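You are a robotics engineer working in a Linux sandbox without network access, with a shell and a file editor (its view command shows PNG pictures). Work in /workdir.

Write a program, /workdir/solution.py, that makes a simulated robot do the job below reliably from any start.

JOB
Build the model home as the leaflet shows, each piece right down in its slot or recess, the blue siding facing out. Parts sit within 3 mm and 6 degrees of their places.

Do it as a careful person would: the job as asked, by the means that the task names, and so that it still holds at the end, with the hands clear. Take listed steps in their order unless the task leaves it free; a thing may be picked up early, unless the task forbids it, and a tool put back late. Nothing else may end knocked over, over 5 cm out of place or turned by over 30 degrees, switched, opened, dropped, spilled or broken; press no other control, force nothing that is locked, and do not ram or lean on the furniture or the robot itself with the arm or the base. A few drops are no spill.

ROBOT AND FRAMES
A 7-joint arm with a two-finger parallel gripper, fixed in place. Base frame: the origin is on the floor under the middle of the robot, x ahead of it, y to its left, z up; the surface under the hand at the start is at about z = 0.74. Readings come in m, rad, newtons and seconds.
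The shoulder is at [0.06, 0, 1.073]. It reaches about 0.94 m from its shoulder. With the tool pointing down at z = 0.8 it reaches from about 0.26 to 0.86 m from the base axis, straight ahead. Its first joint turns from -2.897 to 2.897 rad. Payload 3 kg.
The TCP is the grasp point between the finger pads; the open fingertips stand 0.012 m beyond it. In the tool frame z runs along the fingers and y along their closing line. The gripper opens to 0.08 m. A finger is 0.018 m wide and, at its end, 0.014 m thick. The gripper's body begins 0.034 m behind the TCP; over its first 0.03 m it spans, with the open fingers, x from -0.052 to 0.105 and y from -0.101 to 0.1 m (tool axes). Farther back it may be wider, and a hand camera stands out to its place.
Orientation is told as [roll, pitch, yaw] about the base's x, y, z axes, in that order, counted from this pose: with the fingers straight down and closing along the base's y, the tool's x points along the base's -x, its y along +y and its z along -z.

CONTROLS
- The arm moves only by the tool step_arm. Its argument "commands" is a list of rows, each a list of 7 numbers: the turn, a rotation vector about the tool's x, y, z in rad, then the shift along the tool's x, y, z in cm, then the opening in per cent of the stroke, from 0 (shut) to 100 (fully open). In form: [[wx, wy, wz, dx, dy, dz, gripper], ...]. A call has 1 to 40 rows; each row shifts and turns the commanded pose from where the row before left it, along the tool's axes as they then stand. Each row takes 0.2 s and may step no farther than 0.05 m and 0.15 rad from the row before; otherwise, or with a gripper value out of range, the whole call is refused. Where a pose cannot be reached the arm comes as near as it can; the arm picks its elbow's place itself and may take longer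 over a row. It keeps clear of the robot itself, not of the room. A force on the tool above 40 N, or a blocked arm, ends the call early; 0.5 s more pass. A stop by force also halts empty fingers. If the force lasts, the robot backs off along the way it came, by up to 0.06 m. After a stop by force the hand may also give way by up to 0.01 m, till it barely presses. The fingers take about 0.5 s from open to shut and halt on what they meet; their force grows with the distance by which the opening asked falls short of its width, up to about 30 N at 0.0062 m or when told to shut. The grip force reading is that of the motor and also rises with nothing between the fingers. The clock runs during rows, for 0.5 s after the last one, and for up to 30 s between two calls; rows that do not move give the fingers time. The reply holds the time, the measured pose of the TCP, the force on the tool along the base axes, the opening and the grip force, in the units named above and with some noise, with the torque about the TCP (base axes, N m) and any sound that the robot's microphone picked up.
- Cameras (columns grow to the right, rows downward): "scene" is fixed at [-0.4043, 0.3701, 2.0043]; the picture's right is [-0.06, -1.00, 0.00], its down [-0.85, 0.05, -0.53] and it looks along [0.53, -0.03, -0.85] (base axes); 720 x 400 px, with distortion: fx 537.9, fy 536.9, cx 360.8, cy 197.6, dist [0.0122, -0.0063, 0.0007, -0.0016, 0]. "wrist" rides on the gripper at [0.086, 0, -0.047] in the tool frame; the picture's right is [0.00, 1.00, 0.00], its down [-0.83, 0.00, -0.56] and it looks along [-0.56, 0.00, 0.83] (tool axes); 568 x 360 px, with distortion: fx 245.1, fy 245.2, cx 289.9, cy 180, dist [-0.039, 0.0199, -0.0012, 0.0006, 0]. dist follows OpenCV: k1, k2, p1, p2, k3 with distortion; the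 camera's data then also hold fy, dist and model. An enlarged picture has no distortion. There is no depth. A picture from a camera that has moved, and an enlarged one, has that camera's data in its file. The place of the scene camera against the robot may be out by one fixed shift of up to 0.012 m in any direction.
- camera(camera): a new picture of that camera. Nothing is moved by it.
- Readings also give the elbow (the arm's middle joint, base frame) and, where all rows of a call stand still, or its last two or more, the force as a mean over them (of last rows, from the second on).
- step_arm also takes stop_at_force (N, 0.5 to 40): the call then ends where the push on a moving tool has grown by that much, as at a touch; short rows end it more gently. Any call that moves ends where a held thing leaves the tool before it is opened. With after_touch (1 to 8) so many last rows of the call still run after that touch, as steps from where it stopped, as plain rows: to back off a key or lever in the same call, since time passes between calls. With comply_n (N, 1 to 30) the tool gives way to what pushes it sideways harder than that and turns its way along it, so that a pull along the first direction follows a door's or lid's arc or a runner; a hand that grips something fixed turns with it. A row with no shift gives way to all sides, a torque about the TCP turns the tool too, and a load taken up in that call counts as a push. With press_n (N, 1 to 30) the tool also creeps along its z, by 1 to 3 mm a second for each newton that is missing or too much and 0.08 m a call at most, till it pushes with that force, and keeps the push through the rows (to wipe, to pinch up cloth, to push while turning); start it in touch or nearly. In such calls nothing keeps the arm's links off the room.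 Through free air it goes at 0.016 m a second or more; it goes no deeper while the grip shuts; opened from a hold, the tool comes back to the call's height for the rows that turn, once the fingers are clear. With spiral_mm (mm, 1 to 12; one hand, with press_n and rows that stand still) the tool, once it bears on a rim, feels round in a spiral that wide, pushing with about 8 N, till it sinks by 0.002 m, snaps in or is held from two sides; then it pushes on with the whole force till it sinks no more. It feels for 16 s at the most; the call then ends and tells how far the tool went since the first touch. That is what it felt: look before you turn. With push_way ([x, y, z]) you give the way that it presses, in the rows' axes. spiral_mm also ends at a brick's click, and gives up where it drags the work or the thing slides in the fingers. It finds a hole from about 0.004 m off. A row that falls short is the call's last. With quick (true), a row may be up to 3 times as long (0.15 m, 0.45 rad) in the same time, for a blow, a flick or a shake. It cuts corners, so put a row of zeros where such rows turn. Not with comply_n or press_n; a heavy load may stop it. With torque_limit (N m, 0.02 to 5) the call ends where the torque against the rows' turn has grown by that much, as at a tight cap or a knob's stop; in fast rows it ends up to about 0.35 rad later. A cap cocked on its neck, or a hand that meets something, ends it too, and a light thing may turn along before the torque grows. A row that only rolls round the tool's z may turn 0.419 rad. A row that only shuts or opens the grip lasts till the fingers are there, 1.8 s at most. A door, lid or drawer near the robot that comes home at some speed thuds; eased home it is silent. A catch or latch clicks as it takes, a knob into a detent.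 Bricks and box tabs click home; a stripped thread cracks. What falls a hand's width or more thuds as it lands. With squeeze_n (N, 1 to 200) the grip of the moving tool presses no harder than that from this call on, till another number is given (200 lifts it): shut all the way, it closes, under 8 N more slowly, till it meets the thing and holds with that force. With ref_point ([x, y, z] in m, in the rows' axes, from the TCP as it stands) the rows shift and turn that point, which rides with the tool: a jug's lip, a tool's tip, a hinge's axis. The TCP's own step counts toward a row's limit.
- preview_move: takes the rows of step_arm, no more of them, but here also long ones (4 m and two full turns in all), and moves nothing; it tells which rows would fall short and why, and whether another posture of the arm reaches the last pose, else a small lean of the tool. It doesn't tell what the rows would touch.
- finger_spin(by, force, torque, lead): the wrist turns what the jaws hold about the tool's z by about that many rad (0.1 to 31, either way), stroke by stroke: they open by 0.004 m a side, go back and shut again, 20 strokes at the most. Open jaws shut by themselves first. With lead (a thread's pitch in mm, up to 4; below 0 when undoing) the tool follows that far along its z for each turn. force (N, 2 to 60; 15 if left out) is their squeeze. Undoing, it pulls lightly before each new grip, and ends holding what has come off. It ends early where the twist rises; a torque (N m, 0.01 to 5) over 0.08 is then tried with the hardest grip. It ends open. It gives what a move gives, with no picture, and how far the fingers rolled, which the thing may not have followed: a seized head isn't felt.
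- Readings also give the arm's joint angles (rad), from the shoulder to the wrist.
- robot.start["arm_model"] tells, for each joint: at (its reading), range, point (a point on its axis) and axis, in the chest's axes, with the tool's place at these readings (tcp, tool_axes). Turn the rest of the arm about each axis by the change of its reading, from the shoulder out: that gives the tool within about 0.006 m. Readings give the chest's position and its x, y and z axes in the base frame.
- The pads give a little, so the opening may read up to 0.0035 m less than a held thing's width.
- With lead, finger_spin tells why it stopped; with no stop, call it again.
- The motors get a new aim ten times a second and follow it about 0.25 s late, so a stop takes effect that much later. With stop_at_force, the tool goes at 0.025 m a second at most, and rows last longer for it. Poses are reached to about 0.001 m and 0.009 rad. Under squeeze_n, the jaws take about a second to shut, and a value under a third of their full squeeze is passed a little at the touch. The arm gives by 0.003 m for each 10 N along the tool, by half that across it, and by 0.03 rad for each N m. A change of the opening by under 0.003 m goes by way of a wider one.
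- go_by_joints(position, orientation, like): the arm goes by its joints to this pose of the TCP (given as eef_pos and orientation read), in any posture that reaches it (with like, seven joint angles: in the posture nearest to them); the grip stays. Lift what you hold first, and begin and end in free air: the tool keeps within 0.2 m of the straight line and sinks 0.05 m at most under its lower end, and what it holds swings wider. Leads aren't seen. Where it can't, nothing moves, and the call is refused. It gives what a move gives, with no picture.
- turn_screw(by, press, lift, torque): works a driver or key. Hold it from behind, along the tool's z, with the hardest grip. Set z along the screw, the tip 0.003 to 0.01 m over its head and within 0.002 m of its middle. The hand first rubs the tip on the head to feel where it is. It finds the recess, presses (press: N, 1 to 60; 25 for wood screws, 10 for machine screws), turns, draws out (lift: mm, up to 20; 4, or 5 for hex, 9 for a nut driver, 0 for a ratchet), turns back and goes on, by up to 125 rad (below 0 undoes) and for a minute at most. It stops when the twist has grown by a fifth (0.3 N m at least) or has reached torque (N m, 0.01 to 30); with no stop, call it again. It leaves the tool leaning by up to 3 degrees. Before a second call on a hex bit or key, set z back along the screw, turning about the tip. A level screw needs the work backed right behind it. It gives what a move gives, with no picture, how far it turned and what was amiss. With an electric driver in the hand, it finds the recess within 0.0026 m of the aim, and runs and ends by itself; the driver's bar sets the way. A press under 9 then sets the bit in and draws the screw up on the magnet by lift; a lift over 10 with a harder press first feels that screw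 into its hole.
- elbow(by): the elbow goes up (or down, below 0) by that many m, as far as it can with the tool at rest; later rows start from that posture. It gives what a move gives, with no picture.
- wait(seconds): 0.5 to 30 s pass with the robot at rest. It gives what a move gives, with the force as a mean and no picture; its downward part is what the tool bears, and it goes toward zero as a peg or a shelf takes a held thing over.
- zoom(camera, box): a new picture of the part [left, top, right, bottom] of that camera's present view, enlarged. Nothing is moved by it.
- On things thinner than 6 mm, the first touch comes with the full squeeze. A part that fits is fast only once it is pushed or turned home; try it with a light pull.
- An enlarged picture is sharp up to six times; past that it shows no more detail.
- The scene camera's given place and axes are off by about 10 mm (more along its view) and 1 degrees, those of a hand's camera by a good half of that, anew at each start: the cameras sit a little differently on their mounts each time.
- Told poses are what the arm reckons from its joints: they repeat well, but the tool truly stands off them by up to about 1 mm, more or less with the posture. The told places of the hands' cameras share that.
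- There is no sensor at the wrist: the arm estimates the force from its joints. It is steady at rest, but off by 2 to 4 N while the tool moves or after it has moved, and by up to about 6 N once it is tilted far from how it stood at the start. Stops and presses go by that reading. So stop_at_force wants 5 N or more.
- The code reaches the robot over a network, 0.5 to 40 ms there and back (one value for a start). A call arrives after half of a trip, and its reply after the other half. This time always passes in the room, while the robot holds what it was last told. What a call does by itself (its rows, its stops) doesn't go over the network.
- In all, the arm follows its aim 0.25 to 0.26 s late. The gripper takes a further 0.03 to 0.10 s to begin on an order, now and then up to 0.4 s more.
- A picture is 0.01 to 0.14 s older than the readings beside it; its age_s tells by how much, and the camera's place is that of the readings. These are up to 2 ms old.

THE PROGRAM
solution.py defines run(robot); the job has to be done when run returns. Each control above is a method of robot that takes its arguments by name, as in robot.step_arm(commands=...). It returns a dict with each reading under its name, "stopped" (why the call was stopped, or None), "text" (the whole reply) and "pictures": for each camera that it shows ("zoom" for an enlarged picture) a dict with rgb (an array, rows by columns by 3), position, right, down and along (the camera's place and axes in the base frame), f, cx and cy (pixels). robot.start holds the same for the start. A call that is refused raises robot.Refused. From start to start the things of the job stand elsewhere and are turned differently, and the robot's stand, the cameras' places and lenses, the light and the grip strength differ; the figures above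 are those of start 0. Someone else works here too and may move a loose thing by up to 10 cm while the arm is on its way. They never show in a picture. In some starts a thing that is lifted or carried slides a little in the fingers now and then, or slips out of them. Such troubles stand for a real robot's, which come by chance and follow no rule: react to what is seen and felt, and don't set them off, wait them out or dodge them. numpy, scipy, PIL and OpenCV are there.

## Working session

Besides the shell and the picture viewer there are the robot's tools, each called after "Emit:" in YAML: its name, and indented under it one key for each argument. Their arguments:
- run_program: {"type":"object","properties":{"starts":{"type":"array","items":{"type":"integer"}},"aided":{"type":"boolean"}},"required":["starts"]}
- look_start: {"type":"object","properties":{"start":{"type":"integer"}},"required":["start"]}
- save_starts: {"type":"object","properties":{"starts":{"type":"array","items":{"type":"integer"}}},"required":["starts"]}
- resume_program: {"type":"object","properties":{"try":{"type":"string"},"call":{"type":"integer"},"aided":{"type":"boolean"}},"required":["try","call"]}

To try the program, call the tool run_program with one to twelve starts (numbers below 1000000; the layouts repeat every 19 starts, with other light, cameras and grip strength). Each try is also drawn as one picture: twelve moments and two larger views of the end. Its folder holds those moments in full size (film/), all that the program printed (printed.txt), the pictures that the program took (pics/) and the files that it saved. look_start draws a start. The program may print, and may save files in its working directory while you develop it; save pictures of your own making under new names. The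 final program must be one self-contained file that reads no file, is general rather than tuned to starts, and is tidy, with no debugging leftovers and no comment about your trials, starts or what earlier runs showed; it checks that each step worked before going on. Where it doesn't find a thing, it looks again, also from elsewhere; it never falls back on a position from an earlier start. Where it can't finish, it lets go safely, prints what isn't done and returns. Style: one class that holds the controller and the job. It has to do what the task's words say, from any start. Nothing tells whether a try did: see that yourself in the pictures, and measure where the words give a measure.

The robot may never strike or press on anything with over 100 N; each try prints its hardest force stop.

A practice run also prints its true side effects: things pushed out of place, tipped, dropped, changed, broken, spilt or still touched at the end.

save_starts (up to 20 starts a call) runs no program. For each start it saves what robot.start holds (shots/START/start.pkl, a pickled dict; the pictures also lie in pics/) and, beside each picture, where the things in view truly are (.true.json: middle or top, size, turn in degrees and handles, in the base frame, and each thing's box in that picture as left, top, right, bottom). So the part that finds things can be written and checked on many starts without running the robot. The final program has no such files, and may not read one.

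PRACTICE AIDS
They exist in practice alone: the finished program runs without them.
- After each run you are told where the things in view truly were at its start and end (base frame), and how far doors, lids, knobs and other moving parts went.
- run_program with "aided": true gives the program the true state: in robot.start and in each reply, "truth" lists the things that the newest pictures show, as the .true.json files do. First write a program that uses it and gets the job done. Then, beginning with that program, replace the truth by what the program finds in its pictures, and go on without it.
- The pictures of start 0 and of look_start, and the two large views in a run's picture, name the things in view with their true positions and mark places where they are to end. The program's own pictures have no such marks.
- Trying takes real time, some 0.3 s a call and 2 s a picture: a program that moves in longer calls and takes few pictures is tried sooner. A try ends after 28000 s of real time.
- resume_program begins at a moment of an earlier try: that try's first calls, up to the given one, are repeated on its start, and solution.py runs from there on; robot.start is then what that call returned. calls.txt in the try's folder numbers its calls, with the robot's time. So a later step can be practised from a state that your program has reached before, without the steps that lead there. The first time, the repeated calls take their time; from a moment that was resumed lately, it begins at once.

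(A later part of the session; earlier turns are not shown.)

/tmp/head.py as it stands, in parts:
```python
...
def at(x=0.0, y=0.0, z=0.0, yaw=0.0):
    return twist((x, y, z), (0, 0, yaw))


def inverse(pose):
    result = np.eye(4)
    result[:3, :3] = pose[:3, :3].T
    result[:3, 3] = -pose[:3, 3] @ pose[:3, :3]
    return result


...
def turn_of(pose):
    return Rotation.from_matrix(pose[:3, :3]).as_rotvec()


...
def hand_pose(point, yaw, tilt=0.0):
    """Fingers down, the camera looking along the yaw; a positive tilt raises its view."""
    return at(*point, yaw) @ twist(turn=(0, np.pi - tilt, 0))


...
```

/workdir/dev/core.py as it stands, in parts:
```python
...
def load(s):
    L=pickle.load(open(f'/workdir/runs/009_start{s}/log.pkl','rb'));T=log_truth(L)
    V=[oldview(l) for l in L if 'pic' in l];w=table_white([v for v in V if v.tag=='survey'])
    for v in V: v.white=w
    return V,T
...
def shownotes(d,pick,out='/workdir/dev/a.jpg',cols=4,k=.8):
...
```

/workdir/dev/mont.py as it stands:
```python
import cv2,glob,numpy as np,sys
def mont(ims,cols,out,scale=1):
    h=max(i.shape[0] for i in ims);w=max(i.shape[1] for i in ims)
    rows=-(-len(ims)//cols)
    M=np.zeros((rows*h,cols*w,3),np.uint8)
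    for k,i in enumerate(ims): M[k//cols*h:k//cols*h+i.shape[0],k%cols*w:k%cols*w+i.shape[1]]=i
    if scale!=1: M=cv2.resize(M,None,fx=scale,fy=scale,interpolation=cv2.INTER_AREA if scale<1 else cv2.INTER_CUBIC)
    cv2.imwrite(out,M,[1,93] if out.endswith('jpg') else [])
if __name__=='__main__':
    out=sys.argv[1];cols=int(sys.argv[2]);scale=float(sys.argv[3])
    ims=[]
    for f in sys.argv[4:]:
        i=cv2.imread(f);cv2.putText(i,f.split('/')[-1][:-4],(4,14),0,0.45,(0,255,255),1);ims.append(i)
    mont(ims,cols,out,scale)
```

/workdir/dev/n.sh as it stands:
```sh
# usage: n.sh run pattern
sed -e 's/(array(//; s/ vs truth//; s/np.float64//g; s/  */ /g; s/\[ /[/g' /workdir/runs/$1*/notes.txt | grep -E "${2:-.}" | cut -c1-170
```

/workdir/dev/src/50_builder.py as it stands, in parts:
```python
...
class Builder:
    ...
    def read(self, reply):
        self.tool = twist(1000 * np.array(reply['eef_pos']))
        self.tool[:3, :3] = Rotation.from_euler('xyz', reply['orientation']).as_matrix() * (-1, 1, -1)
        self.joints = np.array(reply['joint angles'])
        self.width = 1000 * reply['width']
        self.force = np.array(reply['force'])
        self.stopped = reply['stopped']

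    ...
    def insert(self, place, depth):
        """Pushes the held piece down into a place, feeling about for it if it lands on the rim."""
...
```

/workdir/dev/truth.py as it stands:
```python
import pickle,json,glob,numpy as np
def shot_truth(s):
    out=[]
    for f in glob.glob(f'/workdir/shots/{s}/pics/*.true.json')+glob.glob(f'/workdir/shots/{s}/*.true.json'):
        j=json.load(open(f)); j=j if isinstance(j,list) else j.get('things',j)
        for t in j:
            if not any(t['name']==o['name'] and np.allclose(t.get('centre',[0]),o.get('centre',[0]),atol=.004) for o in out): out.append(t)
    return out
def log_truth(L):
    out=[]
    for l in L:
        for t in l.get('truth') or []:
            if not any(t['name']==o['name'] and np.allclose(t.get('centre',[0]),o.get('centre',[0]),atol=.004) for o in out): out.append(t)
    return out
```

```bash
cd /workdir; python3 -c "
import pickle,numpy as np
from scipy.spatial.transform import Rotation as R
L=pickle.load(open('runs/012_start60/exp.pkl','rb'))
R0=R.from_euler('xyz',[0.004,0.007,0.806]).as_matrix()*(-1,1,-1);p0=np.array([562.3,299.5,796.1])
for t,c,m,f,q,j,s,tm in L:
    a=p0+R0@c[:3];b=p0+R0@m[:3]
    e=R.from_matrix(R0@R.from_rotvec(m[3:]).as_matrix()*(-1,1,-1)).as_euler('xyz');ec=R.from_matrix(R0@R.from_rotvec(c[3:]).as_matrix()*(-1,1,-1)).as_euler('xyz')
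    print(t,'%.2f %.2f %.2f'%tuple(a%100),'-> %.1f %.1f %.1f'%tuple(b%100), '' if t[-1] not in '45' else '%.1f %.1f %.1f -> %.0f %.0f %.0f'%(*ec*1e3,*e*1e3))
" | awk 'NR<=25 || (NR>25 && NR<=113 && NR%3==0) || NR>113'
```

```text
up 62.38 99.52 6.10 -> 62.0 98.8 5.9 
ax0 62.17 99.31 6.10 -> 62.0 98.8 5.9 
ax0 61.96 99.09 6.10 -> 62.0 98.8 5.9 
ax0 61.75 98.87 6.11 -> 61.3 98.7 6.0 
ax0 61.55 98.66 6.11 -> 61.3 98.6 5.9 
ax0 61.34 98.44 6.11 -> 61.6 97.7 5.8 
ax0 61.13 98.22 6.11 -> 60.7 97.4 5.8 
ax0 61.34 98.44 6.11 -> 60.7 97.3 5.7 
ax0 61.55 98.66 6.11 -> 61.7 97.6 5.6 
ax0 61.75 98.87 6.11 -> 61.7 97.7 5.7 
ax0 61.96 99.09 6.10 -> 61.7 97.7 5.6 
ax0 62.17 99.31 6.10 -> 62.0 99.0 5.4 
ax0 62.38 99.52 6.10 -> 62.1 99.0 5.5 
ax0 62.59 99.74 6.10 -> 62.1 99.0 5.5 
ax0 62.79 99.96 6.10 -> 62.1 99.0 5.5 
ax0 63.00 0.17 6.09 -> 62.8 99.5 5.5 
ax0 63.21 0.39 6.09 -> 62.9 99.5 5.6 
ax0 63.42 0.61 6.09 -> 62.9 99.5 5.5 
ax0 63.62 0.82 6.09 -> 63.3 0.1 6.1 
ax0 63.42 0.61 6.09 -> 63.3 0.1 6.1 
ax0 63.21 0.39 6.09 -> 63.3 0.1 6.1 
ax0 63.00 0.17 6.09 -> 62.6 99.7 6.2 
ax0 62.79 99.96 6.10 -> 62.5 99.6 6.1 
ax0 62.59 99.74 6.10 -> 62.5 99.6 6.1 
ax0 62.38 99.52 6.10 -> 62.0 99.1 5.9 
ax1 61.94 99.94 6.10 -> 61.9 99.1 5.9 
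ax1 61.30 0.56 6.11 -> 61.5 99.9 5.7 
ax1 61.51 0.35 6.10 -> 61.5 99.9 5.7 
ax1 62.16 99.73 6.10 -> 62.0 99.1 5.8 
ax1 62.81 99.11 6.10 -> 62.2 98.0 5.6 
ax1 63.46 98.48 6.09 -> 63.6 97.8 5.5 
ax1 63.24 98.69 6.09 -> 63.6 97.8 5.5 
ax1 62.59 99.32 6.10 -> 62.6 98.2 6.2 
ax2 62.37 99.52 5.50 -> 62.2 99.0 4.9 
ax2 62.37 99.52 4.60 -> 62.2 99.0 4.9 
ax2 62.37 99.52 4.90 -> 62.0 99.0 5.1 
ax2 62.38 99.52 5.80 -> 62.1 99.3 5.9 
ax2 62.38 99.52 6.70 -> 62.0 99.0 7.2 
ax2 62.39 99.53 7.60 -> 61.9 99.2 7.8 
ax2 62.39 99.53 7.30 -> 61.9 99.2 7.7 
ax2 62.38 99.52 6.40 -> 61.9 99.2 6.7 
ax4 62.38 99.52 6.10 -> 62.1 99.3 5.5 4.0 11.0 806.0 -> 3 7 806
ax4 62.38 99.52 6.10 -> 62.2 99.4 5.5 4.0 17.0 806.0 -> 7 16 806
ax4 62.38 99.52 6.10 -> 62.2 99.4 5.5 4.0 11.0 806.0 -> 7 16 806
ax4 62.38 99.52 6.10 -> 62.1 99.3 5.4 4.0 5.0 806.0 -> 3 7 807
ax4 62.38 99.52 6.10 -> 62.0 99.3 5.4 4.0 -1.0 806.0 -> 0 -2 806
ax4 62.38 99.52 6.10 -> 62.0 99.3 5.4 4.0 1.0 806.0 -> 0 -2 806
ax4 62.38 99.52 6.10 -> 62.1 98.9 5.8 4.0 7.0 806.0 -> 3 7 807
ax5 62.38 99.52 6.10 -> 62.1 98.9 5.8 4.0 7.0 800.0 -> 3 7 798
ax5 62.38 99.52 6.10 -> 62.1 98.9 5.8 3.9 7.0 798.0 -> 3 7 798
ax5 62.38 99.52 6.10 -> 62.1 98.9 5.7 4.0 7.0 804.0 -> 4 7 806
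ax5 62.38 99.52 6.10 -> 62.1 98.9 5.7 4.0 7.0 810.0 -> 4 7 806
ax5 62.38 99.52 6.10 -> 62.1 98.9 5.6 4.1 7.0 816.0 -> 3 7 815
ax5 62.38 99.52 6.10 -> 62.1 99.0 5.6 4.0 7.0 810.0 -> 3 7 806
down 62.36 99.52 4.10 -> 62.0 99.0 4.4 
down 62.35 99.51 2.10 -> 62.0 99.1 1.8 
down 62.33 99.51 0.10 -> 61.9 99.2 99.5 
down 62.32 99.50 98.10 -> 62.1 99.1 98.3 
down 62.30 99.50 96.10 -> 62.0 99.0 96.0 
down 62.28 99.50 94.10 -> 61.8 98.9 94.3 
upp 62.33 99.51 0.10 -> 62.2 99.4 99.7 
upp 62.38 99.52 6.10 -> 62.2 99.3 5.6 
down 62.36 99.52 4.10 -> 62.1 99.3 4.6 
down 62.35 99.51 2.10 -> 62.1 99.1 2.4 
down 62.33 99.51 0.10 -> 62.8 98.3 0.1 
down 62.32 99.50 98.10 -> 62.6 98.3 97.6 
down 62.30 99.50 96.10 -> 62.5 98.5 96.3 
down 62.28 99.50 94.10 -> 62.3 98.2 93.6 
upp 62.33 99.51 0.10 -> 62.5 98.3 99.6 
upp 62.38 99.52 6.10 -> 62.3 98.4 6.3 
still 62.38 99.52 6.10 -> 62.4 98.4 6.2 
still 62.38 99.52 6.10 -> 62.4 98.4 6.2 
still 62.38 99.52 6.10 -> 62.4 98.4 6.2 
still 62.38 99.52 6.10 -> 62.4 98.4 6.2 
```

```bash
cd /workdir; cat /tmp/head.py > solution.py; cat >> solution.py <<'EOF'
import pickle
np.set_printoptions(suppress=True, precision=2, linewidth=200)
def run(robot):
    log=[]
    def pose(r):
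        P=np.eye(4);P[:3,:3]=Rotation.from_euler('xyz',r['orientation']).as_matrix()*(-1,1,-1);P[:3,3]=1000*np.array(r['eef_pos']);return P
    r=robot.wait(seconds=0.5)
    P0=at(z=8)@pose(r); J=r['joint angles']
    def rec(tag,goal,r): log.append((tag,goal,pose(r),r['joint angles'],r['time']))
    def hop(tag,goal):
        r=robot.go_by_joints(position=(goal[:3,3]/1000).tolist(),orientation=Rotation.from_matrix(goal[:3,:3]*(-1,1,-1)).as_euler('xyz').tolist(),like=J); rec(tag,goal,r); return goal
    def mv(tag,aim,d,n=1):
        row=[0,0,0,*(np.array(d,float)@aim[:3,:3]/n/10),0]
        r=robot.step_arm(commands=[list(map(float,row))]*n+[[0]*7]); aim=at(*d)@aim; rec(tag,aim,r); return aim
    for i in range(8): hop('hx',at(0.3*i,0,0)@P0)
    for i in range(8): hop('hy',at(0,0.3*i,0)@P0)
    for i in range(5): hop('hr',P0@at(yaw=0.002*i))
    for i in range(5):
        a=hop('h',at(0.3*i,0.2*i,0)@P0)
        for k in range(3): a=mv('d',a,(0,0,-4),3)
        a=mv('u',a,(0,0,12),3)
    a=hop('h',P0)
    for i in range(16): a=mv('x',a,(0.25,0,0))
    a=hop('h',P0)
    for i in range(16): a=mv('y',a,(0,0.25,0))
    pickle.dump(log,open('exp.pkl','wb'))
EOF
python3 -m py_compile solution.py
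```

```text
(no output)
```

Emit:
resume_program:
  try: "011_start60"
  call: 134

```text
start 60: the program ran to its end; ended at 273 s after 81 calls; force stops 0; side effects: mh bed is still touched; picture: runs/013_start60/film.png
truly, at the start (base frame, m): model plot middle [0.451, 0.337, 0.754], turned -44.0 degrees; model door wall middle [0.3, 0.512, 0.78], turned 38.0 degrees; model window wall middle [0.274, 0.545, 0.78], turned 38.0 degrees; model end wall middle [0.163, 0.566, 0.78], turned 38.0 degrees; model end wall middle [0.282, 0.658, 0.78], turned 38.0 degrees; model partition middle [0.189, 0.533, 0.78], turned 38.0 degrees; model partition middle [0.308, 0.624, 0.78], turned 38.0 degrees; model kitchen counter middle [0.706, 0.009, 0.756], turned 143.0 degrees; model sofa middle [0.597, -0.031, 0.752], turned -90.0 degrees; model bathtub middle [0.26, 0.29, 0.749], turned -98.0 degrees; model bed middle [0.674, -0.165, 0.753], turned 39.0 degrees; model porch middle [0.589, 0.416, 0.758], turned -15.0 degrees; model steps middle [0.451, 0.127, 0.748], turned -107.0 degrees; model tree middle [0.772, -0.019, 0.769], turned -122.0 degrees; model tree middle [0.511, 0.008, 0.769], turned -20.0 degrees; model roof middle [0.755, 0.187, 0.763], turned -89.0 degrees
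truly, at the end (base frame, m): model plot middle [0.451, 0.337, 0.754], turned -44.0 degrees; model door wall middle [0.3, 0.512, 0.78], turned 38.0 degrees; model window wall middle [0.274, 0.545, 0.78], turned 38.0 degrees; model end wall middle [0.163, 0.566, 0.78], turned 38.0 degrees; model end wall middle [0.282, 0.658, 0.78], turned 38.0 degrees; model partition middle [0.189, 0.533, 0.78], turned 38.0 degrees; model partition middle [0.308, 0.624, 0.78], turned 38.0 degrees; model kitchen counter middle [0.432, 0.446, 0.78], turned -44.0 degrees; model sofa middle [0.478, 0.396, 0.776], turned -44.0 degrees; model bathtub middle [0.26, 0.29, 0.749], turned -98.0 degrees; model bed middle [0.562, 0.303, 0.795], turned -44.0 degrees; model porch middle [0.589, 0.416, 0.758], turned -15.0 degrees; model tree middle [0.772, -0.019, 0.769], turned -122.0 degrees; model roof middle [0.755, 0.187, 0.763], turned -89.0 degrees; model leaflet middle [0.654, 0.608, 0.873], turned -53.0 degrees; wall holder middle [0.261, 0.562, 0.748], turned -52.0 degrees
```

```bash
cd /workdir; cat > /tmp/p.py <<'EOF'
exec(open('/tmp/head.py').read());import pickle
L=pickle.load(open('runs/013_start60/exp.pkl','rb'));P=L[0][1]
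for t,g,m,j,tm in L: print(t,'%.2f %.2f %.1f'%tuple((g-P)[:3,3]),'-> %.1f %.1f %.1f'%tuple((m-P)[:3,3]),'| %.0f %.0f %.0f'%tuple(1e3*turn_of(m@inverse(P))),tm)
EOF
python3 /tmp/p.py
```

```text
hx 0.00 0.00 0.0 -> -0.1 -0.1 -0.2 | 0 0 0 197.8
hx 0.30 0.00 0.0 -> 0.0 0.0 -0.2 | 0 0 0 198.5
hx 0.60 0.00 0.0 -> 0.0 0.0 -0.2 | 0 0 0 199.2
hx 0.90 0.00 0.0 -> 0.9 0.6 -0.3 | 0 0 0 199.9
hx 1.20 0.00 0.0 -> 0.9 0.6 -0.2 | 0 0 0 200.6
hx 1.50 0.00 0.0 -> 0.9 0.6 -0.2 | 0 0 0 201.3
hx 1.80 0.00 0.0 -> 1.2 -0.6 -0.3 | 0 0 -1 202.0
hx 2.10 0.00 0.0 -> 1.9 -0.1 -0.3 | 1 1 -0 202.8
hy 0.00 0.00 0.0 -> 0.0 0.0 -0.4 | 1 1 -0 203.5
hy 0.00 0.30 0.0 -> 0.0 -0.1 -0.5 | 1 1 -0 204.2
hy 0.00 0.60 0.0 -> 0.0 -0.1 -0.5 | 1 1 -0 204.9
hy 0.00 0.90 0.0 -> -0.3 1.0 -0.5 | 1 1 -0 205.6
hy 0.00 1.20 0.0 -> -0.3 1.0 -0.6 | 1 1 -0 206.3
hy 0.00 1.50 0.0 -> -0.3 1.0 -0.5 | 1 1 -0 207.1
hy 0.00 1.80 0.0 -> -0.1 1.8 -0.6 | 1 1 -0 207.8
hy 0.00 2.10 0.0 -> 0.1 1.7 -0.5 | 1 1 -0 208.5
hr 0.00 0.00 0.0 -> -0.2 0.4 -0.4 | 1 1 -1 209.2
hr 0.00 0.00 0.0 -> -0.2 0.4 -0.4 | 1 1 -0 209.9
hr 0.00 0.00 0.0 -> -0.3 0.4 -0.4 | 1 1 -0 210.6
hr 0.00 0.00 0.0 -> -0.2 0.4 -0.4 | -0 -0 -10 211.3
hr 0.00 0.00 0.0 -> -0.3 0.4 -0.5 | 0 -0 -8 212.1
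h 0.00 0.00 0.0 -> -0.1 -0.5 0.0 | 0 0 0 212.8
d 0.00 0.00 -4.0 -> 0.1 -0.3 -4.0 | 0 0 0 214.1
d 0.00 0.00 -8.0 -> -0.1 -0.4 -7.8 | 0 0 0 215.4
d 0.00 0.00 -12.0 -> -0.1 -0.4 -11.7 | 0 0 0 216.7
u 0.00 0.00 0.0 -> 0.1 -0.1 -0.1 | 0 0 0 218.1
h 0.30 0.20 0.0 -> 0.2 -0.1 -0.2 | 0 0 0 218.8
d 0.30 0.20 -4.0 -> 0.3 0.0 -4.3 | 0 0 0 220.1
d 0.30 0.20 -8.0 -> 0.2 -0.2 -7.6 | 0 0 0 221.4
d 0.30 0.20 -12.0 -> 0.1 0.0 -11.9 | 0 0 0 222.7
u 0.30 0.20 0.0 -> 0.4 0.4 0.1 | 0 0 0 224.0
h 0.60 0.40 0.0 -> 0.4 0.4 0.0 | 0 0 0 224.7
d 0.60 0.40 -4.0 -> 0.5 0.3 -3.9 | 0 0 0 226.1
d 0.60 0.40 -8.0 -> 0.4 0.4 -7.9 | 0 0 0 227.4
d 0.60 0.40 -12.0 -> 0.2 0.4 -11.3 | 0 0 0 228.7
u 0.60 0.40 0.0 -> 0.5 0.6 0.2 | 0 0 0 230.0
h 0.90 0.60 0.0 -> 0.6 0.6 0.1 | 0 0 0 230.7
d 0.90 0.60 -4.0 -> 0.8 0.8 -3.7 | 0 0 0 232.0
d 0.90 0.60 -8.0 -> 0.5 0.8 -7.6 | 0 0 0 233.3
d 0.90 0.60 -12.0 -> 0.4 0.5 -11.3 | 0 0 0 234.7
u 0.90 0.60 0.0 -> 0.8 0.9 0.3 | 0 0 0 236.0
h 1.20 0.80 0.0 -> 0.8 0.9 0.3 | 0 0 0 236.7
d 1.20 0.80 -4.0 -> 1.0 0.7 -3.7 | 0 0 0 238.0
d 1.20 0.80 -8.0 -> 0.7 0.9 -8.6 | 0 0 0 239.3
d 1.20 0.80 -12.0 -> 0.6 0.9 -12.0 | 0 0 0 240.6
u 1.20 0.80 0.0 -> 0.9 1.1 0.3 | 0 0 0 241.9
h 0.00 0.00 0.0 -> 0.2 0.7 0.1 | 0 0 0 242.7
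x 0.25 0.00 0.0 -> 0.5 -0.5 0.4 | 0 0 0 243.6
x 0.50 0.00 0.0 -> 0.5 -0.4 0.4 | 0 0 0 244.5
x 0.75 0.00 0.0 -> 0.5 -0.4 0.4 | 0 0 0 245.4
x 1.00 0.00 0.0 -> 1.4 0.0 0.1 | 0 0 0 246.3
x 1.25 0.00 0.0 -> 1.4 0.1 0.2 | 0 0 0 247.2
x 1.50 0.00 0.0 -> 1.4 0.1 0.1 | 0 0 0 248.2
x 1.75 0.00 0.0 -> 1.4 0.1 0.2 | 0 0 0 249.1
x 2.00 0.00 0.0 -> 2.2 0.5 0.1 | 0 0 0 250.0
x 2.25 0.00 0.0 -> 2.2 0.6 0.1 | 0 0 0 250.9
x 2.50 0.00 0.0 -> 2.2 0.6 0.1 | 0 0 0 251.8
x 2.75 0.00 0.0 -> 2.8 -0.7 0.0 | 0 0 0 252.7
x 3.00 0.00 0.0 -> 3.7 -0.1 -0.1 | 0 0 0 253.7
x 3.25 0.00 0.0 -> 3.7 -0.1 -0.1 | 0 0 0 254.6
x 3.50 0.00 0.0 -> 3.7 -0.1 -0.1 | 0 0 0 255.5
x 3.75 0.00 0.0 -> 4.4 0.2 0.1 | 0 0 0 256.4
x 4.00 0.00 0.0 -> 4.4 0.2 0.2 | 0 0 0 257.3
h 0.00 0.00 0.0 -> 0.4 0.2 -0.1 | 0 0 0 258.1
y 0.00 0.25 0.0 -> 0.4 0.1 -0.3 | 0 0 0 259.0
y 0.00 0.50 0.0 -> 0.1 0.9 -0.5 | 0 0 0 259.9
y 0.00 0.75 0.0 -> 0.1 0.8 -0.5 | 0 0 0 260.8
y 0.00 1.00 0.0 -> 0.1 0.8 -0.5 | 0 0 0 261.7
y 0.00 1.25 0.0 -> 0.1 0.8 -0.5 | 0 0 0 262.6
y 0.00 1.50 0.0 -> -0.4 1.9 -0.4 | 0 0 0 263.5
y 0.00 1.75 0.0 -> -0.3 1.8 -0.4 | 0 0 0 264.5
y 0.00 2.00 0.0 -> -0.3 1.9 -0.4 | 0 0 0 265.4
y 0.00 2.25 0.0 -> -0.3 1.9 -0.4 | 0 0 0 266.3
y 0.00 2.50 0.0 -> 0.2 3.1 -0.4 | 0 0 0 267.2
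y 0.00 2.75 0.0 -> 0.3 3.1 -0.3 | 0 0 0 268.1
y 0.00 3.00 0.0 -> 0.3 3.1 -0.3 | 0 0 0 269.0
y 0.00 3.25 0.0 -> 0.3 3.1 -0.3 | 0 0 0 269.9
y 0.00 3.50 0.0 -> -0.4 4.3 -0.5 | 0 0 0 270.9
y 0.00 3.75 0.0 -> -0.3 4.3 -0.5 | 0 0 0 271.8
y 0.00 4.00 0.0 -> -0.3 4.3 -0.5 | 0 0 0 272.7
```

```bash
cd /workdir; cat /tmp/head.py > solution.py; cat >> solution.py <<'EOF'
import pickle
np.set_printoptions(suppress=True, precision=2, linewidth=200)
def run(robot):
    log=[]
    def pose(r):
        P=np.eye(4);P[:3,:3]=Rotation.from_euler('xyz',r['orientation']).as_matrix()*(-1,1,-1);P[:3,3]=1000*np.array(r['eef_pos']);return P
    r=robot.wait(seconds=0.5); J=r['joint angles']
    P0=hand_pose(pose(r)[:3,3]+(0,0,-7),0.803)
    def hop(goal):
        return robot.go_by_joints(position=(goal[:3,3]/1000).tolist(),orientation=Rotation.from_matrix(goal[:3,:3]*(-1,1,-1)).as_euler('xyz').tolist(),like=J)
    def mv(d,n=1,**k):
        return robot.step_arm(commands=[[0,0,0,0,0,d/n/10,0]]*n+[[0]*7],**k)
    for ax in (0,1):
      for o in (0,.5,-.5,1,-1,1.5,-1.5,2,-2,2.5,-2.5,3,-3):
        d=np.zeros(3);d[ax]=o
        r0=hop(P0@at(*d)); r=mv(8,14,stop_at_force=5)
        z=robot.zoom(camera='wrist',box=[200,130,380,244]) if abs(o) in (0,2,3) else {}
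        r2=mv((pose(r)-P0)[2,3],3) if r['stopped'] else mv(-8,3)
        log.append((ax,o,inverse(P0)@pose(r0),inverse(P0)@pose(r),np.array(r['force'])-r0['force'],(np.array(r['torque'])-r0['torque'])@P0[:3,:3],r['stopped'],r['text'],[t for t in z.get('truth',[]) if t['name'][6:] in('bed','plot')]))
    pickle.dump(log,open('exp.pkl','wb'))
EOF
python3 -m py_compile solution.py
```

```text
(no output)
```

Emit:
resume_program:
  try: "011_start60"
  call: 134
  aided: true

```text
start 60: the program ran to its end; ended at 303 s after 89 calls; force stops 0; side effects: mh bed is still touched; picture: runs/014_start60/film.png
truly, at the start (base frame, m): model plot middle [0.451, 0.337, 0.754], turned -44.0 degrees; model door wall middle [0.3, 0.512, 0.78], turned 38.0 degrees; model window wall middle [0.274, 0.545, 0.78], turned 38.0 degrees; model end wall middle [0.163, 0.566, 0.78], turned 38.0 degrees; model end wall middle [0.282, 0.658, 0.78], turned 38.0 degrees; model partition middle [0.189, 0.533, 0.78], turned 38.0 degrees; model partition middle [0.308, 0.624, 0.78], turned 38.0 degrees; model kitchen counter middle [0.706, 0.009, 0.756], turned 143.0 degrees; model sofa middle [0.597, -0.031, 0.752], turned -90.0 degrees; model bathtub middle [0.26, 0.29, 0.749], turned -98.0 degrees; model bed middle [0.674, -0.165, 0.753], turned 39.0 degrees; model porch middle [0.589, 0.416, 0.758], turned -15.0 degrees; model steps middle [0.451, 0.127, 0.748], turned -107.0 degrees; model tree middle [0.772, -0.019, 0.769], turned -122.0 degrees; model tree middle [0.511, 0.008, 0.769], turned -20.0 degrees; model roof middle [0.755, 0.187, 0.763], turned -89.0 degrees
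truly, at the end (base frame, m): model plot middle [0.451, 0.336, 0.754], turned -44.0 degrees; model door wall middle [0.3, 0.512, 0.78], turned 38.0 degrees; model window wall middle [0.274, 0.545, 0.78], turned 38.0 degrees; model end wall middle [0.163, 0.566, 0.78], turned 38.0 degrees; model end wall middle [0.282, 0.658, 0.78], turned 38.0 degrees; model partition middle [0.189, 0.533, 0.78], turned 38.0 degrees; model partition middle [0.308, 0.624, 0.78], turned 38.0 degrees; model kitchen counter middle [0.432, 0.446, 0.78], turned -45.0 degrees; model sofa middle [0.478, 0.395, 0.776], turned -44.0 degrees; model bathtub middle [0.26, 0.29, 0.749], turned -98.0 degrees; model bed middle [0.564, 0.296, 0.782], turned -44.0 degrees; model porch middle [0.589, 0.416, 0.758], turned -15.0 degrees; model tree middle [0.772, -0.019, 0.769], turned -122.0 degrees; model roof middle [0.755, 0.187, 0.763], turned -89.0 degrees; model leaflet middle [0.654, 0.608, 0.873], turned -53.0 degrees; wall holder middle [0.261, 0.562, 0.748], turned -52.0 degrees
```

```bash
cd /workdir; cat > /tmp/p.py <<'EOF'
exec(open('/tmp/head.py').read());import pickle,sys
np.set_printoptions(suppress=True, precision=2, linewidth=200)
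L=pickle.load(open(sys.argv[1]+'/exp.pkl','rb'))
for ax,o,a,b,f,q,s,tx,T in L: print(ax,o,a[:3,3].round(1),b[:3,3].round(1),f.round(1),q,bool(s),[(t['centre'],t['tilt']) for t in T if 'bed' in t['name']])
print([l[7] for l in L if l[6]][0])
EOF
python3 /tmp/p.py runs/014_start60
```

```text
0 0 [-0.1 -0.  -0.4] [-0.4 -0.1  5. ] [-0.5 -0.1 -0.1] [ 0.06  0.01 -0.05] True [([0.562, 0.299, 0.777], 0)]
0 0.5 [0.3 0.3 0.1] [-0.2  0.2  4.8] [0.2 0.7 2.2] [ 0.06 -0.01 -0.15] True []
0 -0.5 [ 0.1  0.3 -0.2] [-0.4 -0.   4.9] [0.9 0.  1.7] [-0.03 -0.04 -0.2 ] True []
0 1 [0.3 0.4 0. ] [0.1 0.2 5.2] [-0.7  0.3  2.2] [ 0.18 -0.33 -0.22] True []
0 -1 [-0.4 -0.3  0.2] [-0.4 -0.   2.2] [-0.8 -0.2  1. ] [ 0.02 -0.07 -0.04] True []
0 1.5 [ 1.8 -0.4  0. ] [ 1.8 -0.3  1.4] [1.1 0.4 1.1] [0.03 0.07 0.07] True []
0 -1.5 [-1.2  0.2  0.4] [-1.4 -0.   0.8] [0.3 1.3 0.7] [-0.05  0.13 -0.05] True []
0 2 [1.6 0.2 0.1] [1.8 0.3 1.2] [-0.1 -0.2  1.5] [ 0.06  0.01 -0.08] True [([0.561, 0.298, 0.781], 0)]
0 -2 [-2.1  0.2  0.4] [-2.3 -0.3  1.2] [-0.1  0.7  1.1] [-0.02  0.08  0.01] True [([0.564, 0.301, 0.781], 0)]
0 2.5 [ 2.7 -0.5  0.5] [ 2.5 -0.5  1.4] [-0.7 -0.6  0.5] [-0.01 -0.13 -0.03] True []
0 -2.5 [-1.8  0.5  0.4] [-2.8  0.2  1. ] [0.5 0.5 0.9] [-0.01  0.16 -0.03] True []
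0 3 [3.  0.3 0.7] [2.8 0.4 1.3] [-0.4 -0.8  1.1] [-0.01 -0.11  0.03] True [([0.56, 0.297, 0.781], 0)]
0 -3 [-2.8 -0.2  0.5] [-2.8 -0.1  1.2] [ 0.  -0.4  0.8] [-0.06 -0.04  0.03] True [([0.564, 0.301, 0.781], 0)]
1 0 [ 0.2 -0.2  0.3] [0.5 0.1 5.2] [-1.3 -0.5  1.9] [-0.01 -0.06 -0.14] True [([0.562, 0.299, 0.777], 0)]
1 0.5 [ 0.4 -0.1  0. ] [-0.2  0.1  2.2] [ 0.3 -0.3  3.2] [-0.12  0.14 -0.16] True []
1 -0.5 [ 0.2 -0.6  0.6] [ 0.2 -0.5  5.1] [-0.3 -0.9  1.1] [ 0.12 -0.21 -0.15] True []
1 1 [0.3 1.2 0.3] [0.1 1.1 1.1] [ 0.  -0.4  1.6] [-0.02  0.01 -0.1 ] True []
1 -1 [-0.2 -1.1  0.4] [ 0.1 -0.4  5. ] [-1.9  0.8  1.3] [ 0.07 -0.15 -0.06] True []
1 1.5 [0.  2.1 0.1] [0.  1.6 1.1] [-1.3  0.2  1. ] [ 0.09 -0.01 -0.01] True []
1 -1.5 [ 0.  -1.   0.3] [ 0.4 -0.6  5.3] [ 1.  -1.2  0.6] [-0.4   0.04 -0.02] True []
1 2 [0.2 1.8 0.1] [-0.1  2.2  1.3] [-0.7 -0.5  1.3] [ 0.01 -0.06 -0.11] True [([0.561, 0.3, 0.781], 0)]
1 -2 [ 0.1 -2.2  0.2] [ 0.  -2.1  1.2] [ 0.9 -0.1  0.2] [-0.14  0.01 -0.04] True [([0.564, 0.298, 0.781], 0)]
1 2.5 [0.2 2.1 0.4] [0.1 2.1 1.1] [-1.1  0.6  0.9] [ 0.06 -0.01 -0.03] True []
1 -2.5 [ 0.3 -2.6  0.3] [ 0.2 -2.5  1.5] [0.1 1.  0.4] [ 0.06  0.04 -0.05] True []
1 3 [0.  3.  0.4] [-0.2  3.1  1.3] [-0.5  0.6  0.6] [0.13 0.08 0.02] True [([0.56, 0.301, 0.781], 0)]
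1 -3 [-0.2 -2.6  0.4] [ 0.3 -3.5  1.2] [0.4 0.5 0.3] [-0.04  0.07 -0.03] True [([0.564, 0.296, 0.781], 0)]
time: 200.9
eef_pos: [0.5624, 0.2996, 0.7841]
orientation: [0.0, -0.002, 0.806]
force: [0.9, 0.4, 2.6]
torque: [0.04, 0.03, 0.03]
width: 0.0309
finger_force: 43.1
joint angles: [0.543, 0.585, -0.005, 2.066, 0.005, 0.489, -0.272]
elbow: [0.268, 0.125, 1.2912]
joints allow a turn about the tool's z of: [2.967, -4.014]
chest position: [0.0001, -0.0001, 1.0729]
chest axes: [[1.0, 0.0, 0.0], [0.0, 1.0, 0.0], [0.0, 0.0, 1.0]]
stopped in row 13: the force on the tool changed by as much as was asked; the commanded pose now lies on the row's line, as far along as the tool got
```

```bash
cd /workdir; sh dev/n.sh 011_start65 'roof|plot plot' | tail -22; sh dev/n.sh 011_start62 'counter|step_arm' | head -30; cat > /tmp/a.py <<'EOF'
exec(open('dev/core.py').read())
ims=shownotes('011_start65',lambda e:e['held']=='roof' and e['kind'] in('plot','held'),None)
mont(ims[:4],2,'dev/a.jpg',1.0)
EOF
OMP_NUM_THREADS=1 python3 /tmp/a.py
```

```text
#414 >>> roof: the plot is not where it was
#419 t714 held roof 0.98 [-0.3 0. -0.5] yaw -0.3 tilt 0 slid [0. 0. 0.] [0.9 -0.7 -0.1]
#421 t718 entry roof (0, 0) off [-389.7 -212.2 -72.9] [5.6 2.3 -1277.2]
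#422 t721 down roof [-2.2, 0.4, 5.7]), False) off [-390.1 -212.4 -79.3] [5.6 2.3 -1277.2]
#429 t730 examine roof 0.82/0.88 [-0.2 0.3 -0.8] yaw -0.3 tilt 0
#432 t736 pick roof 0.98 merit 24.6 tilt 0.00 final True [-0.8 -0.3 -0.5] yaw -0.2 tilt 0
#435 t740 grasp roof 11.6
#440 t747 held roof 0.96 [-0.2 -0.2 -0.4] yaw -0.3 tilt 0 slid [-0.1 0.2 0. ] [-0.7 2.5 2. ]
#441 t747 plot plot 0.34 [-0.8 0.6 -0.6] yaw 0.1 tilt 0 moved [-0.3 0.2 -0.2] [-0.4 0.4 2.6]
#441 >>> roof: the plot is not where it was
#446 t756 held roof 0.98 [-0.6 0.3 -0.3] yaw -0.4 tilt 0 slid [0.1 0.1 -0. ] [0.8 -1. 0.2]
#448 t761 entry roof (0, 0) off [-389.4 -211.8 -74.3] [4.9 3.8 -1280.3]
#449 t763 down roof [-1.1, 0.7, 1.5]), True) off [-389.5 -212.6 -79.4] [3.6 2.1 -1280.3]
#470 t793 plot plot 0.87 [0. 0.4 -0.9] yaw 0.0 tilt 0 moved [0.6 -0. -0.5] [0.1 1.1 0.8]
#474 t800 plot plot 0.17 [0.3 1.1 -0.8] yaw -0.1 tilt 0 moved [0.3 0.7 0.1] [-0.1 0.1 -3.2]
#521 t875 plot plot 0.95 [-0.2 0.4 -0.5] yaw 0.1 tilt 0 moved [-0.2 -0. 0.4] [0.3 -0.1 2. ]
#525 t881 plot plot 0.94 [-0.1 0.8 -0.1] yaw -0.1 tilt 0 moved [0.1 0.4 0.4] [0.5 0.7 -4.6]
#551 t920 plot plot 0.91 [0.8 1. 0.3] yaw -0.1 tilt 0 moved [0.9 0.2 0.4] [-0.4 0.2 0.4]
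#555 t926 plot plot 0.27 [2. 2.3 0.5] yaw -1.1 tilt 0 moved [1.2 1.3 0.2] [-0.1 -0.1 -18. ]
#580 t964 plot plot 0.96 [-0. 0.4 -0.8] yaw 0.0 tilt 0 moved [-0.9 -0.6 -1.1] [-0.9 1. 2.1]
#584 t970 plot plot 0.95 [-0.3 0.4 -0.7] yaw 0.1 tilt 0 moved [-0.3 0.1 0.1] [0.7 0.8 0.8]
#593 >>> not in place: ['roof']
#70 t105 examine kitchen counter 0.52/0.60 0.51/0.06 [-35. 119.1 0.1] yaw 9.4 tilt 0
#74 t111 pick kitchen counter 0.87 merit 16.4 tilt 0.17 final True [-36.1 120. 0.1] yaw 9.4 tilt 0
#77 >>> kitchen counter: the hand met something
#81 t119 examine kitchen counter 0.49/0.56 0.51/0.65 [-44.5 120.4 1.5] yaw -170.5 tilt 0
#85 t124 pick kitchen counter 0.55 merit 17.4 tilt 0.17 final True [-44.5 120.5 1.5] yaw -170.6 tilt 0
#88 >>> kitchen counter: the hand met something
#93 t136 examine kitchen counter 0.58/0.71 0.41/0.28 [-43.8 127.3 2.9] yaw -170.3 tilt 0
#97 t143 pick kitchen counter 0.77 merit 8.9 tilt 0.17 final True [-43.8 126.8 2.9] yaw -170.6 tilt 0
#100 >>> kitchen counter: the hand met something
#105 t156 examine kitchen counter 0.36/0.49 0.41/0.38 [-39. 131.4 4.7] yaw -170.4 tilt 0
#107 t158 around kitchen counter [0.72, 0.61, 0.61, 0.57] [0.6 0.3 0. ] yaw -0.7 tilt 0
#111 t163 examine kitchen counter 0.61/0.58 0.43/0.44 [0.9 -0.8 -0.1] yaw -0.4 tilt 0
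#115 t169 examine kitchen counter 0.49/0.62 0.53/0.61 [-46.8 127.2 -0.1] yaw -174.1 tilt 0
#119 t176 pick kitchen counter 0.71 merit 8.0 tilt 0.17 final True [-46.4 127.1 -0. ] yaw -174.2 tilt 0
#122 >>> kitchen counter: the hand met something
```

View /workdir/dev/a.jpg

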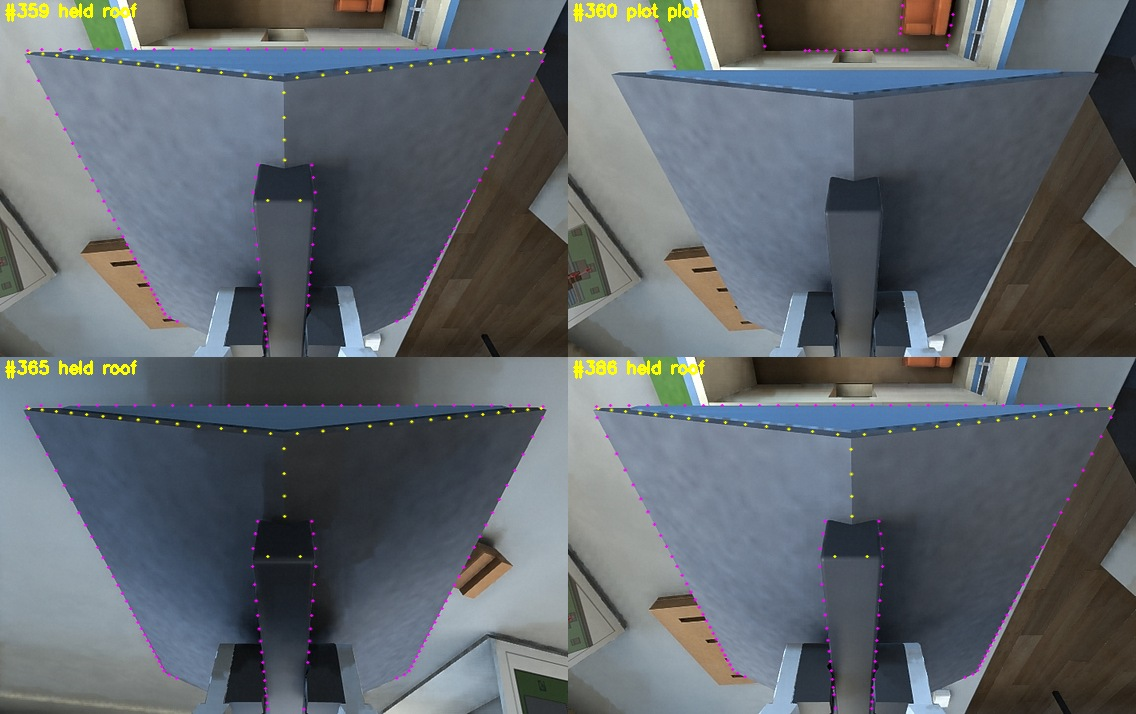

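```bash
cd /workdir; cat > /tmp/a.py <<'EOF'
exec(open('dev/core.py').read())
ims=shownotes('011_start65',lambda e:e['held'] in('porch','tree','steps') and e['kind'] in('plot',) and e['n'] in (470,474,525,555),None)
mont(ims[:4],2,'dev/a.jpg',1.0)
for r in ('010_start38','010_start42','010_start46','011_start57','011_start60','011_start65','011_start71'):
    L=pickle.load(open(f'runs/{r}/log.pkl','rb'))
    print(r,' '.join(f"{e['held'][:4]}:{e['info']}" for e in L['log'] if e['kind']=='plot' and e['info']<0.8))
EOF
OMP_NUM_THREADS=1 python3 /tmp/a.py
```

```text
010_start38 
010_start42 tree:0.77 tree:0.39
010_start46 
011_start57 tree:0.69 tree:0.52
011_start60 door:0.74 roof:0.71 porc:0.58 tree:0.73 tree:0.77
011_start65 roof:0.46 roof:0.46 roof:0.51 roof:0.34 porc:0.17 tree:0.27
011_start71 roof:0.66 roof:0.63 tree:0.16
```

View /workdir/dev/a.jpg

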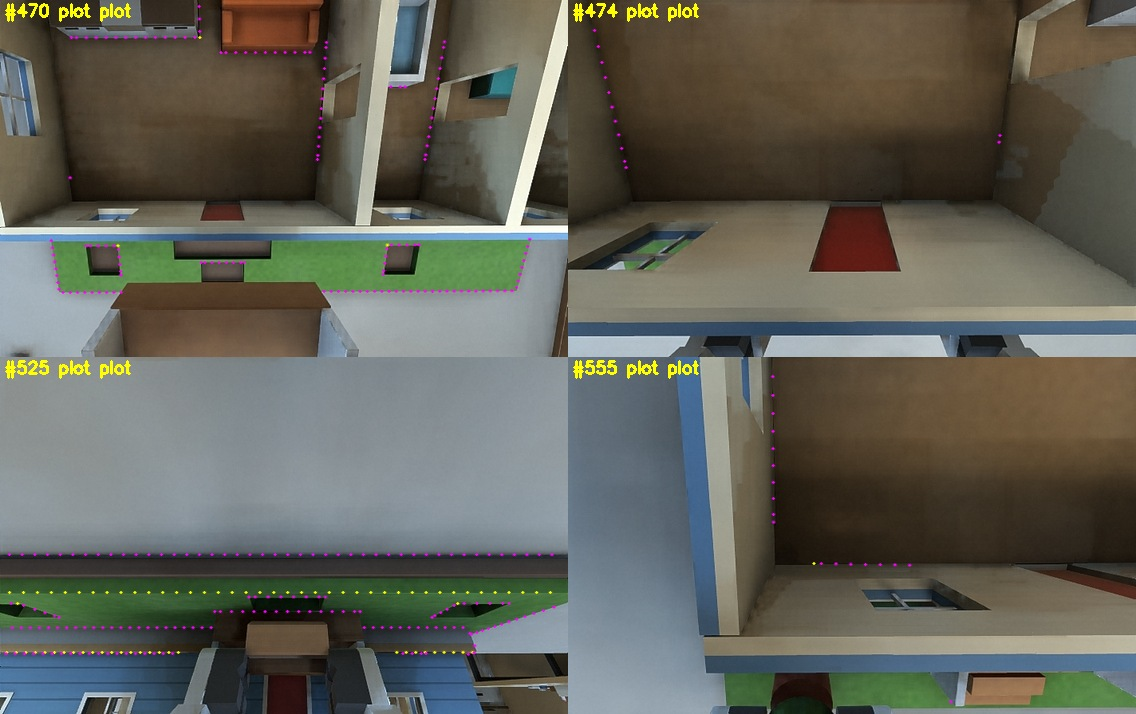

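```bash
cd /workdir; ls runs/011_start62/pics | tr '\n' ' ' | cut -c1-900; grep -h "examine" runs/01[01]_*/notes.txt | awk '{ $1="";$2="";$3=""; print }' | sed -E 's/ vs truth.*\[ *([-0-9.]+) +([-0-9.]+) +([-0-9.]+) *\] yaw ([-0-9.]+).*/ | \1 \2 \4/' | python3 -c "
import sys,re,collections
D=collections.defaultdict(list)
for l in sys.stdin:
    m=re.match(r'\s*([a-z ]+?) ([-0-9./ ]+?)(?: \| (\S+) (\S+) (\S+))?$',l.strip())
    if not m: continue
    sc=max((tuple(map(float,x.split('/'))) for x in m[2].split()),key=sum)
    ok=m[3] and abs(float(m[3]))<3 and abs(float(m[4]))<3
    D[m[1]].append((bool(ok),sc))
for n,v in D.items():
    print(n,'TRUE',' '.join('%.0f/%.0f'%(100*s[0],100*s[1]) for o,s in sorted(v,key=lambda x:sum(x[1])) if o)[:110],'\n   FALSE',' '.join('%.0f/%.0f'%(100*s[0],100*s[1]) for o,s in sorted(v,key=lambda x:-sum(x[1])) if not o)[:80])
"
```

```text
000_scene.json 000_scene.png 000_wrist.json 000_wrist.png 006_zoom.json 006_zoom.png 007_zoom.json 007_zoom.png 009_zoom.json 009_zoom.png 010_zoom.json 010_zoom.png 012_zoom.json 012_zoom.png 013_zoom.json 013_zoom.png 016_zoom.json 016_zoom.png 017_zoom.json 017_zoom.png 019_zoom.json 019_zoom.png 020_zoom.json 020_zoom.png 025_zoom.json 025_zoom.png 027_zoom.json 027_zoom.png 031_zoom.json 031_zoom.png 033_zoom.json 033_zoom.png 037_zoom.json 037_zoom.png 040_zoom.json 040_zoom.png 043_zoom.json 043_zoom.png 046_zoom.json 046_zoom.png 048_zoom.json 048_zoom.png 052_zoom.json 052_zoom.png 063_zoom.json 063_zoom.png 064_zoom.json 064_zoom.png 068_zoom.json 068_zoom.png 069_zoom.json 069_zoom.png 077_zoom.json 077_zoom.png 081_zoom.json 081_zoom.png 084_zoom.json 084_zoom.png 088_zoom.json 088_zoom.png 094_zoom.json 094_zoom.png 097_zoom.json 097_zoom.png 101_zoom.json 101_zoom.png 109_z
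sofa TRUE 66/63 69/63 80/68 85/77 82/83 83/84 88/87 86/90 88/89 87/98 87/98 89/98 90/98 91/98 
   FALSE 0/10
kitchen counter TRUE 61/57 61/58 61/62 58/75 65/78 68/81 69/81 69/81 71/81 74/87 73/89 74/98 76/98 78/96 
   FALSE 58/71 51/65 53/61 52/60 36/49 32/36 24/30 26/25 6/16
bed TRUE 84/57 85/59 86/59 86/61 91/73 94/89 95/89 93/97 93/98 95/97 95/99 96/98 98/98 
   FALSE 
bathtub TRUE 57/50 58/51 60/55 62/53 77/80 73/97 79/95 77/97 80/96 79/98 81/97 80/99 
   FALSE 37/54 36/55 33/45 25/40
partition TRUE 63/36 75/94 79/92 77/94 81/92 80/93 81/94 83/94 81/96 80/98 82/97 82/98 84/96 87/97 
   FALSE 25/46 35/28
window wall TRUE 82/96 80/99 82/100 83/100 84/99 84/100 
   FALSE 
end wall TRUE 82/98 82/98 82/98 82/98 82/99 82/99 83/99 83/99 84/99 85/99 
   FALSE 
door wall TRUE 78/99 80/99 83/98 84/99 
   FALSE 
roof TRUE 77/46 79/86 82/88 75/95 83/88 83/89 90/85 83/94 90/95 
   FALSE 
porch TRUE 86/84 77/96 86/92 86/98 87/97 
   FALSE 
steps TRUE 79/74 88/81 84/98 88/99 90/99 93/99 
   FALSE 
tree TRUE 84/73 85/97 87/97 89/98 89/99 90/98 90/98 91/98 91/99 
   FALSE 
```

```bash
cd /workdir; python3 -c "
import sys;sys.path.insert(0,'dev');from mont import mont;import cv2
ims=[cv2.imread('runs/011_start62/pics/%03d_zoom.png'%i) for i in (68,69,77,109)]
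import glob
print([f[-12:-9] for f in sorted(glob.glob('runs/011_start62/pics/*zoom.png'))][18:40])
"; grep zoom runs/011_start62/calls.txt | sed -n 19,40p | tr '\n' ';'
```

```text
['048', '052', '063', '064', '068', '069', '077', '081', '084', '088', '094', '097', '101', '109', '111', '116', '123', '125', '128', '130', '132', '134']
41 67.4 s zoom;44 72.3 s zoom;53 85.8 s zoom;54 85.8 s zoom;57 88.2 s zoom;58 88.2 s zoom;65 96.9 s zoom;68 102.5 s zoom;70 105.3 s zoom;74 110.9 s zoom;79 115.9 s zoom;81 118.7 s zoom;85 124.1 s zoom;91 133.6 s zoom;93 136.5 s zoom;97 143.2 s zoom;103 152.6 s zoom;105 155.5 s zoom;107 158.5 s zoom;109 160.2 s zoom;111 163.0 s zoom;113 166.3 s zoom;
```

```bash
cd /workdir; python3 -c "
import sys;sys.path.insert(0,'dev');from mont import mont;import cv2,glob
F=sorted(glob.glob('runs/011_start62/pics/*zoom.png'))
mont([cv2.imread(F[i]) for i in (25,26,27,36,37,38)],3,'dev/a.jpg',0.75)
"
```

```text
(no output)
```

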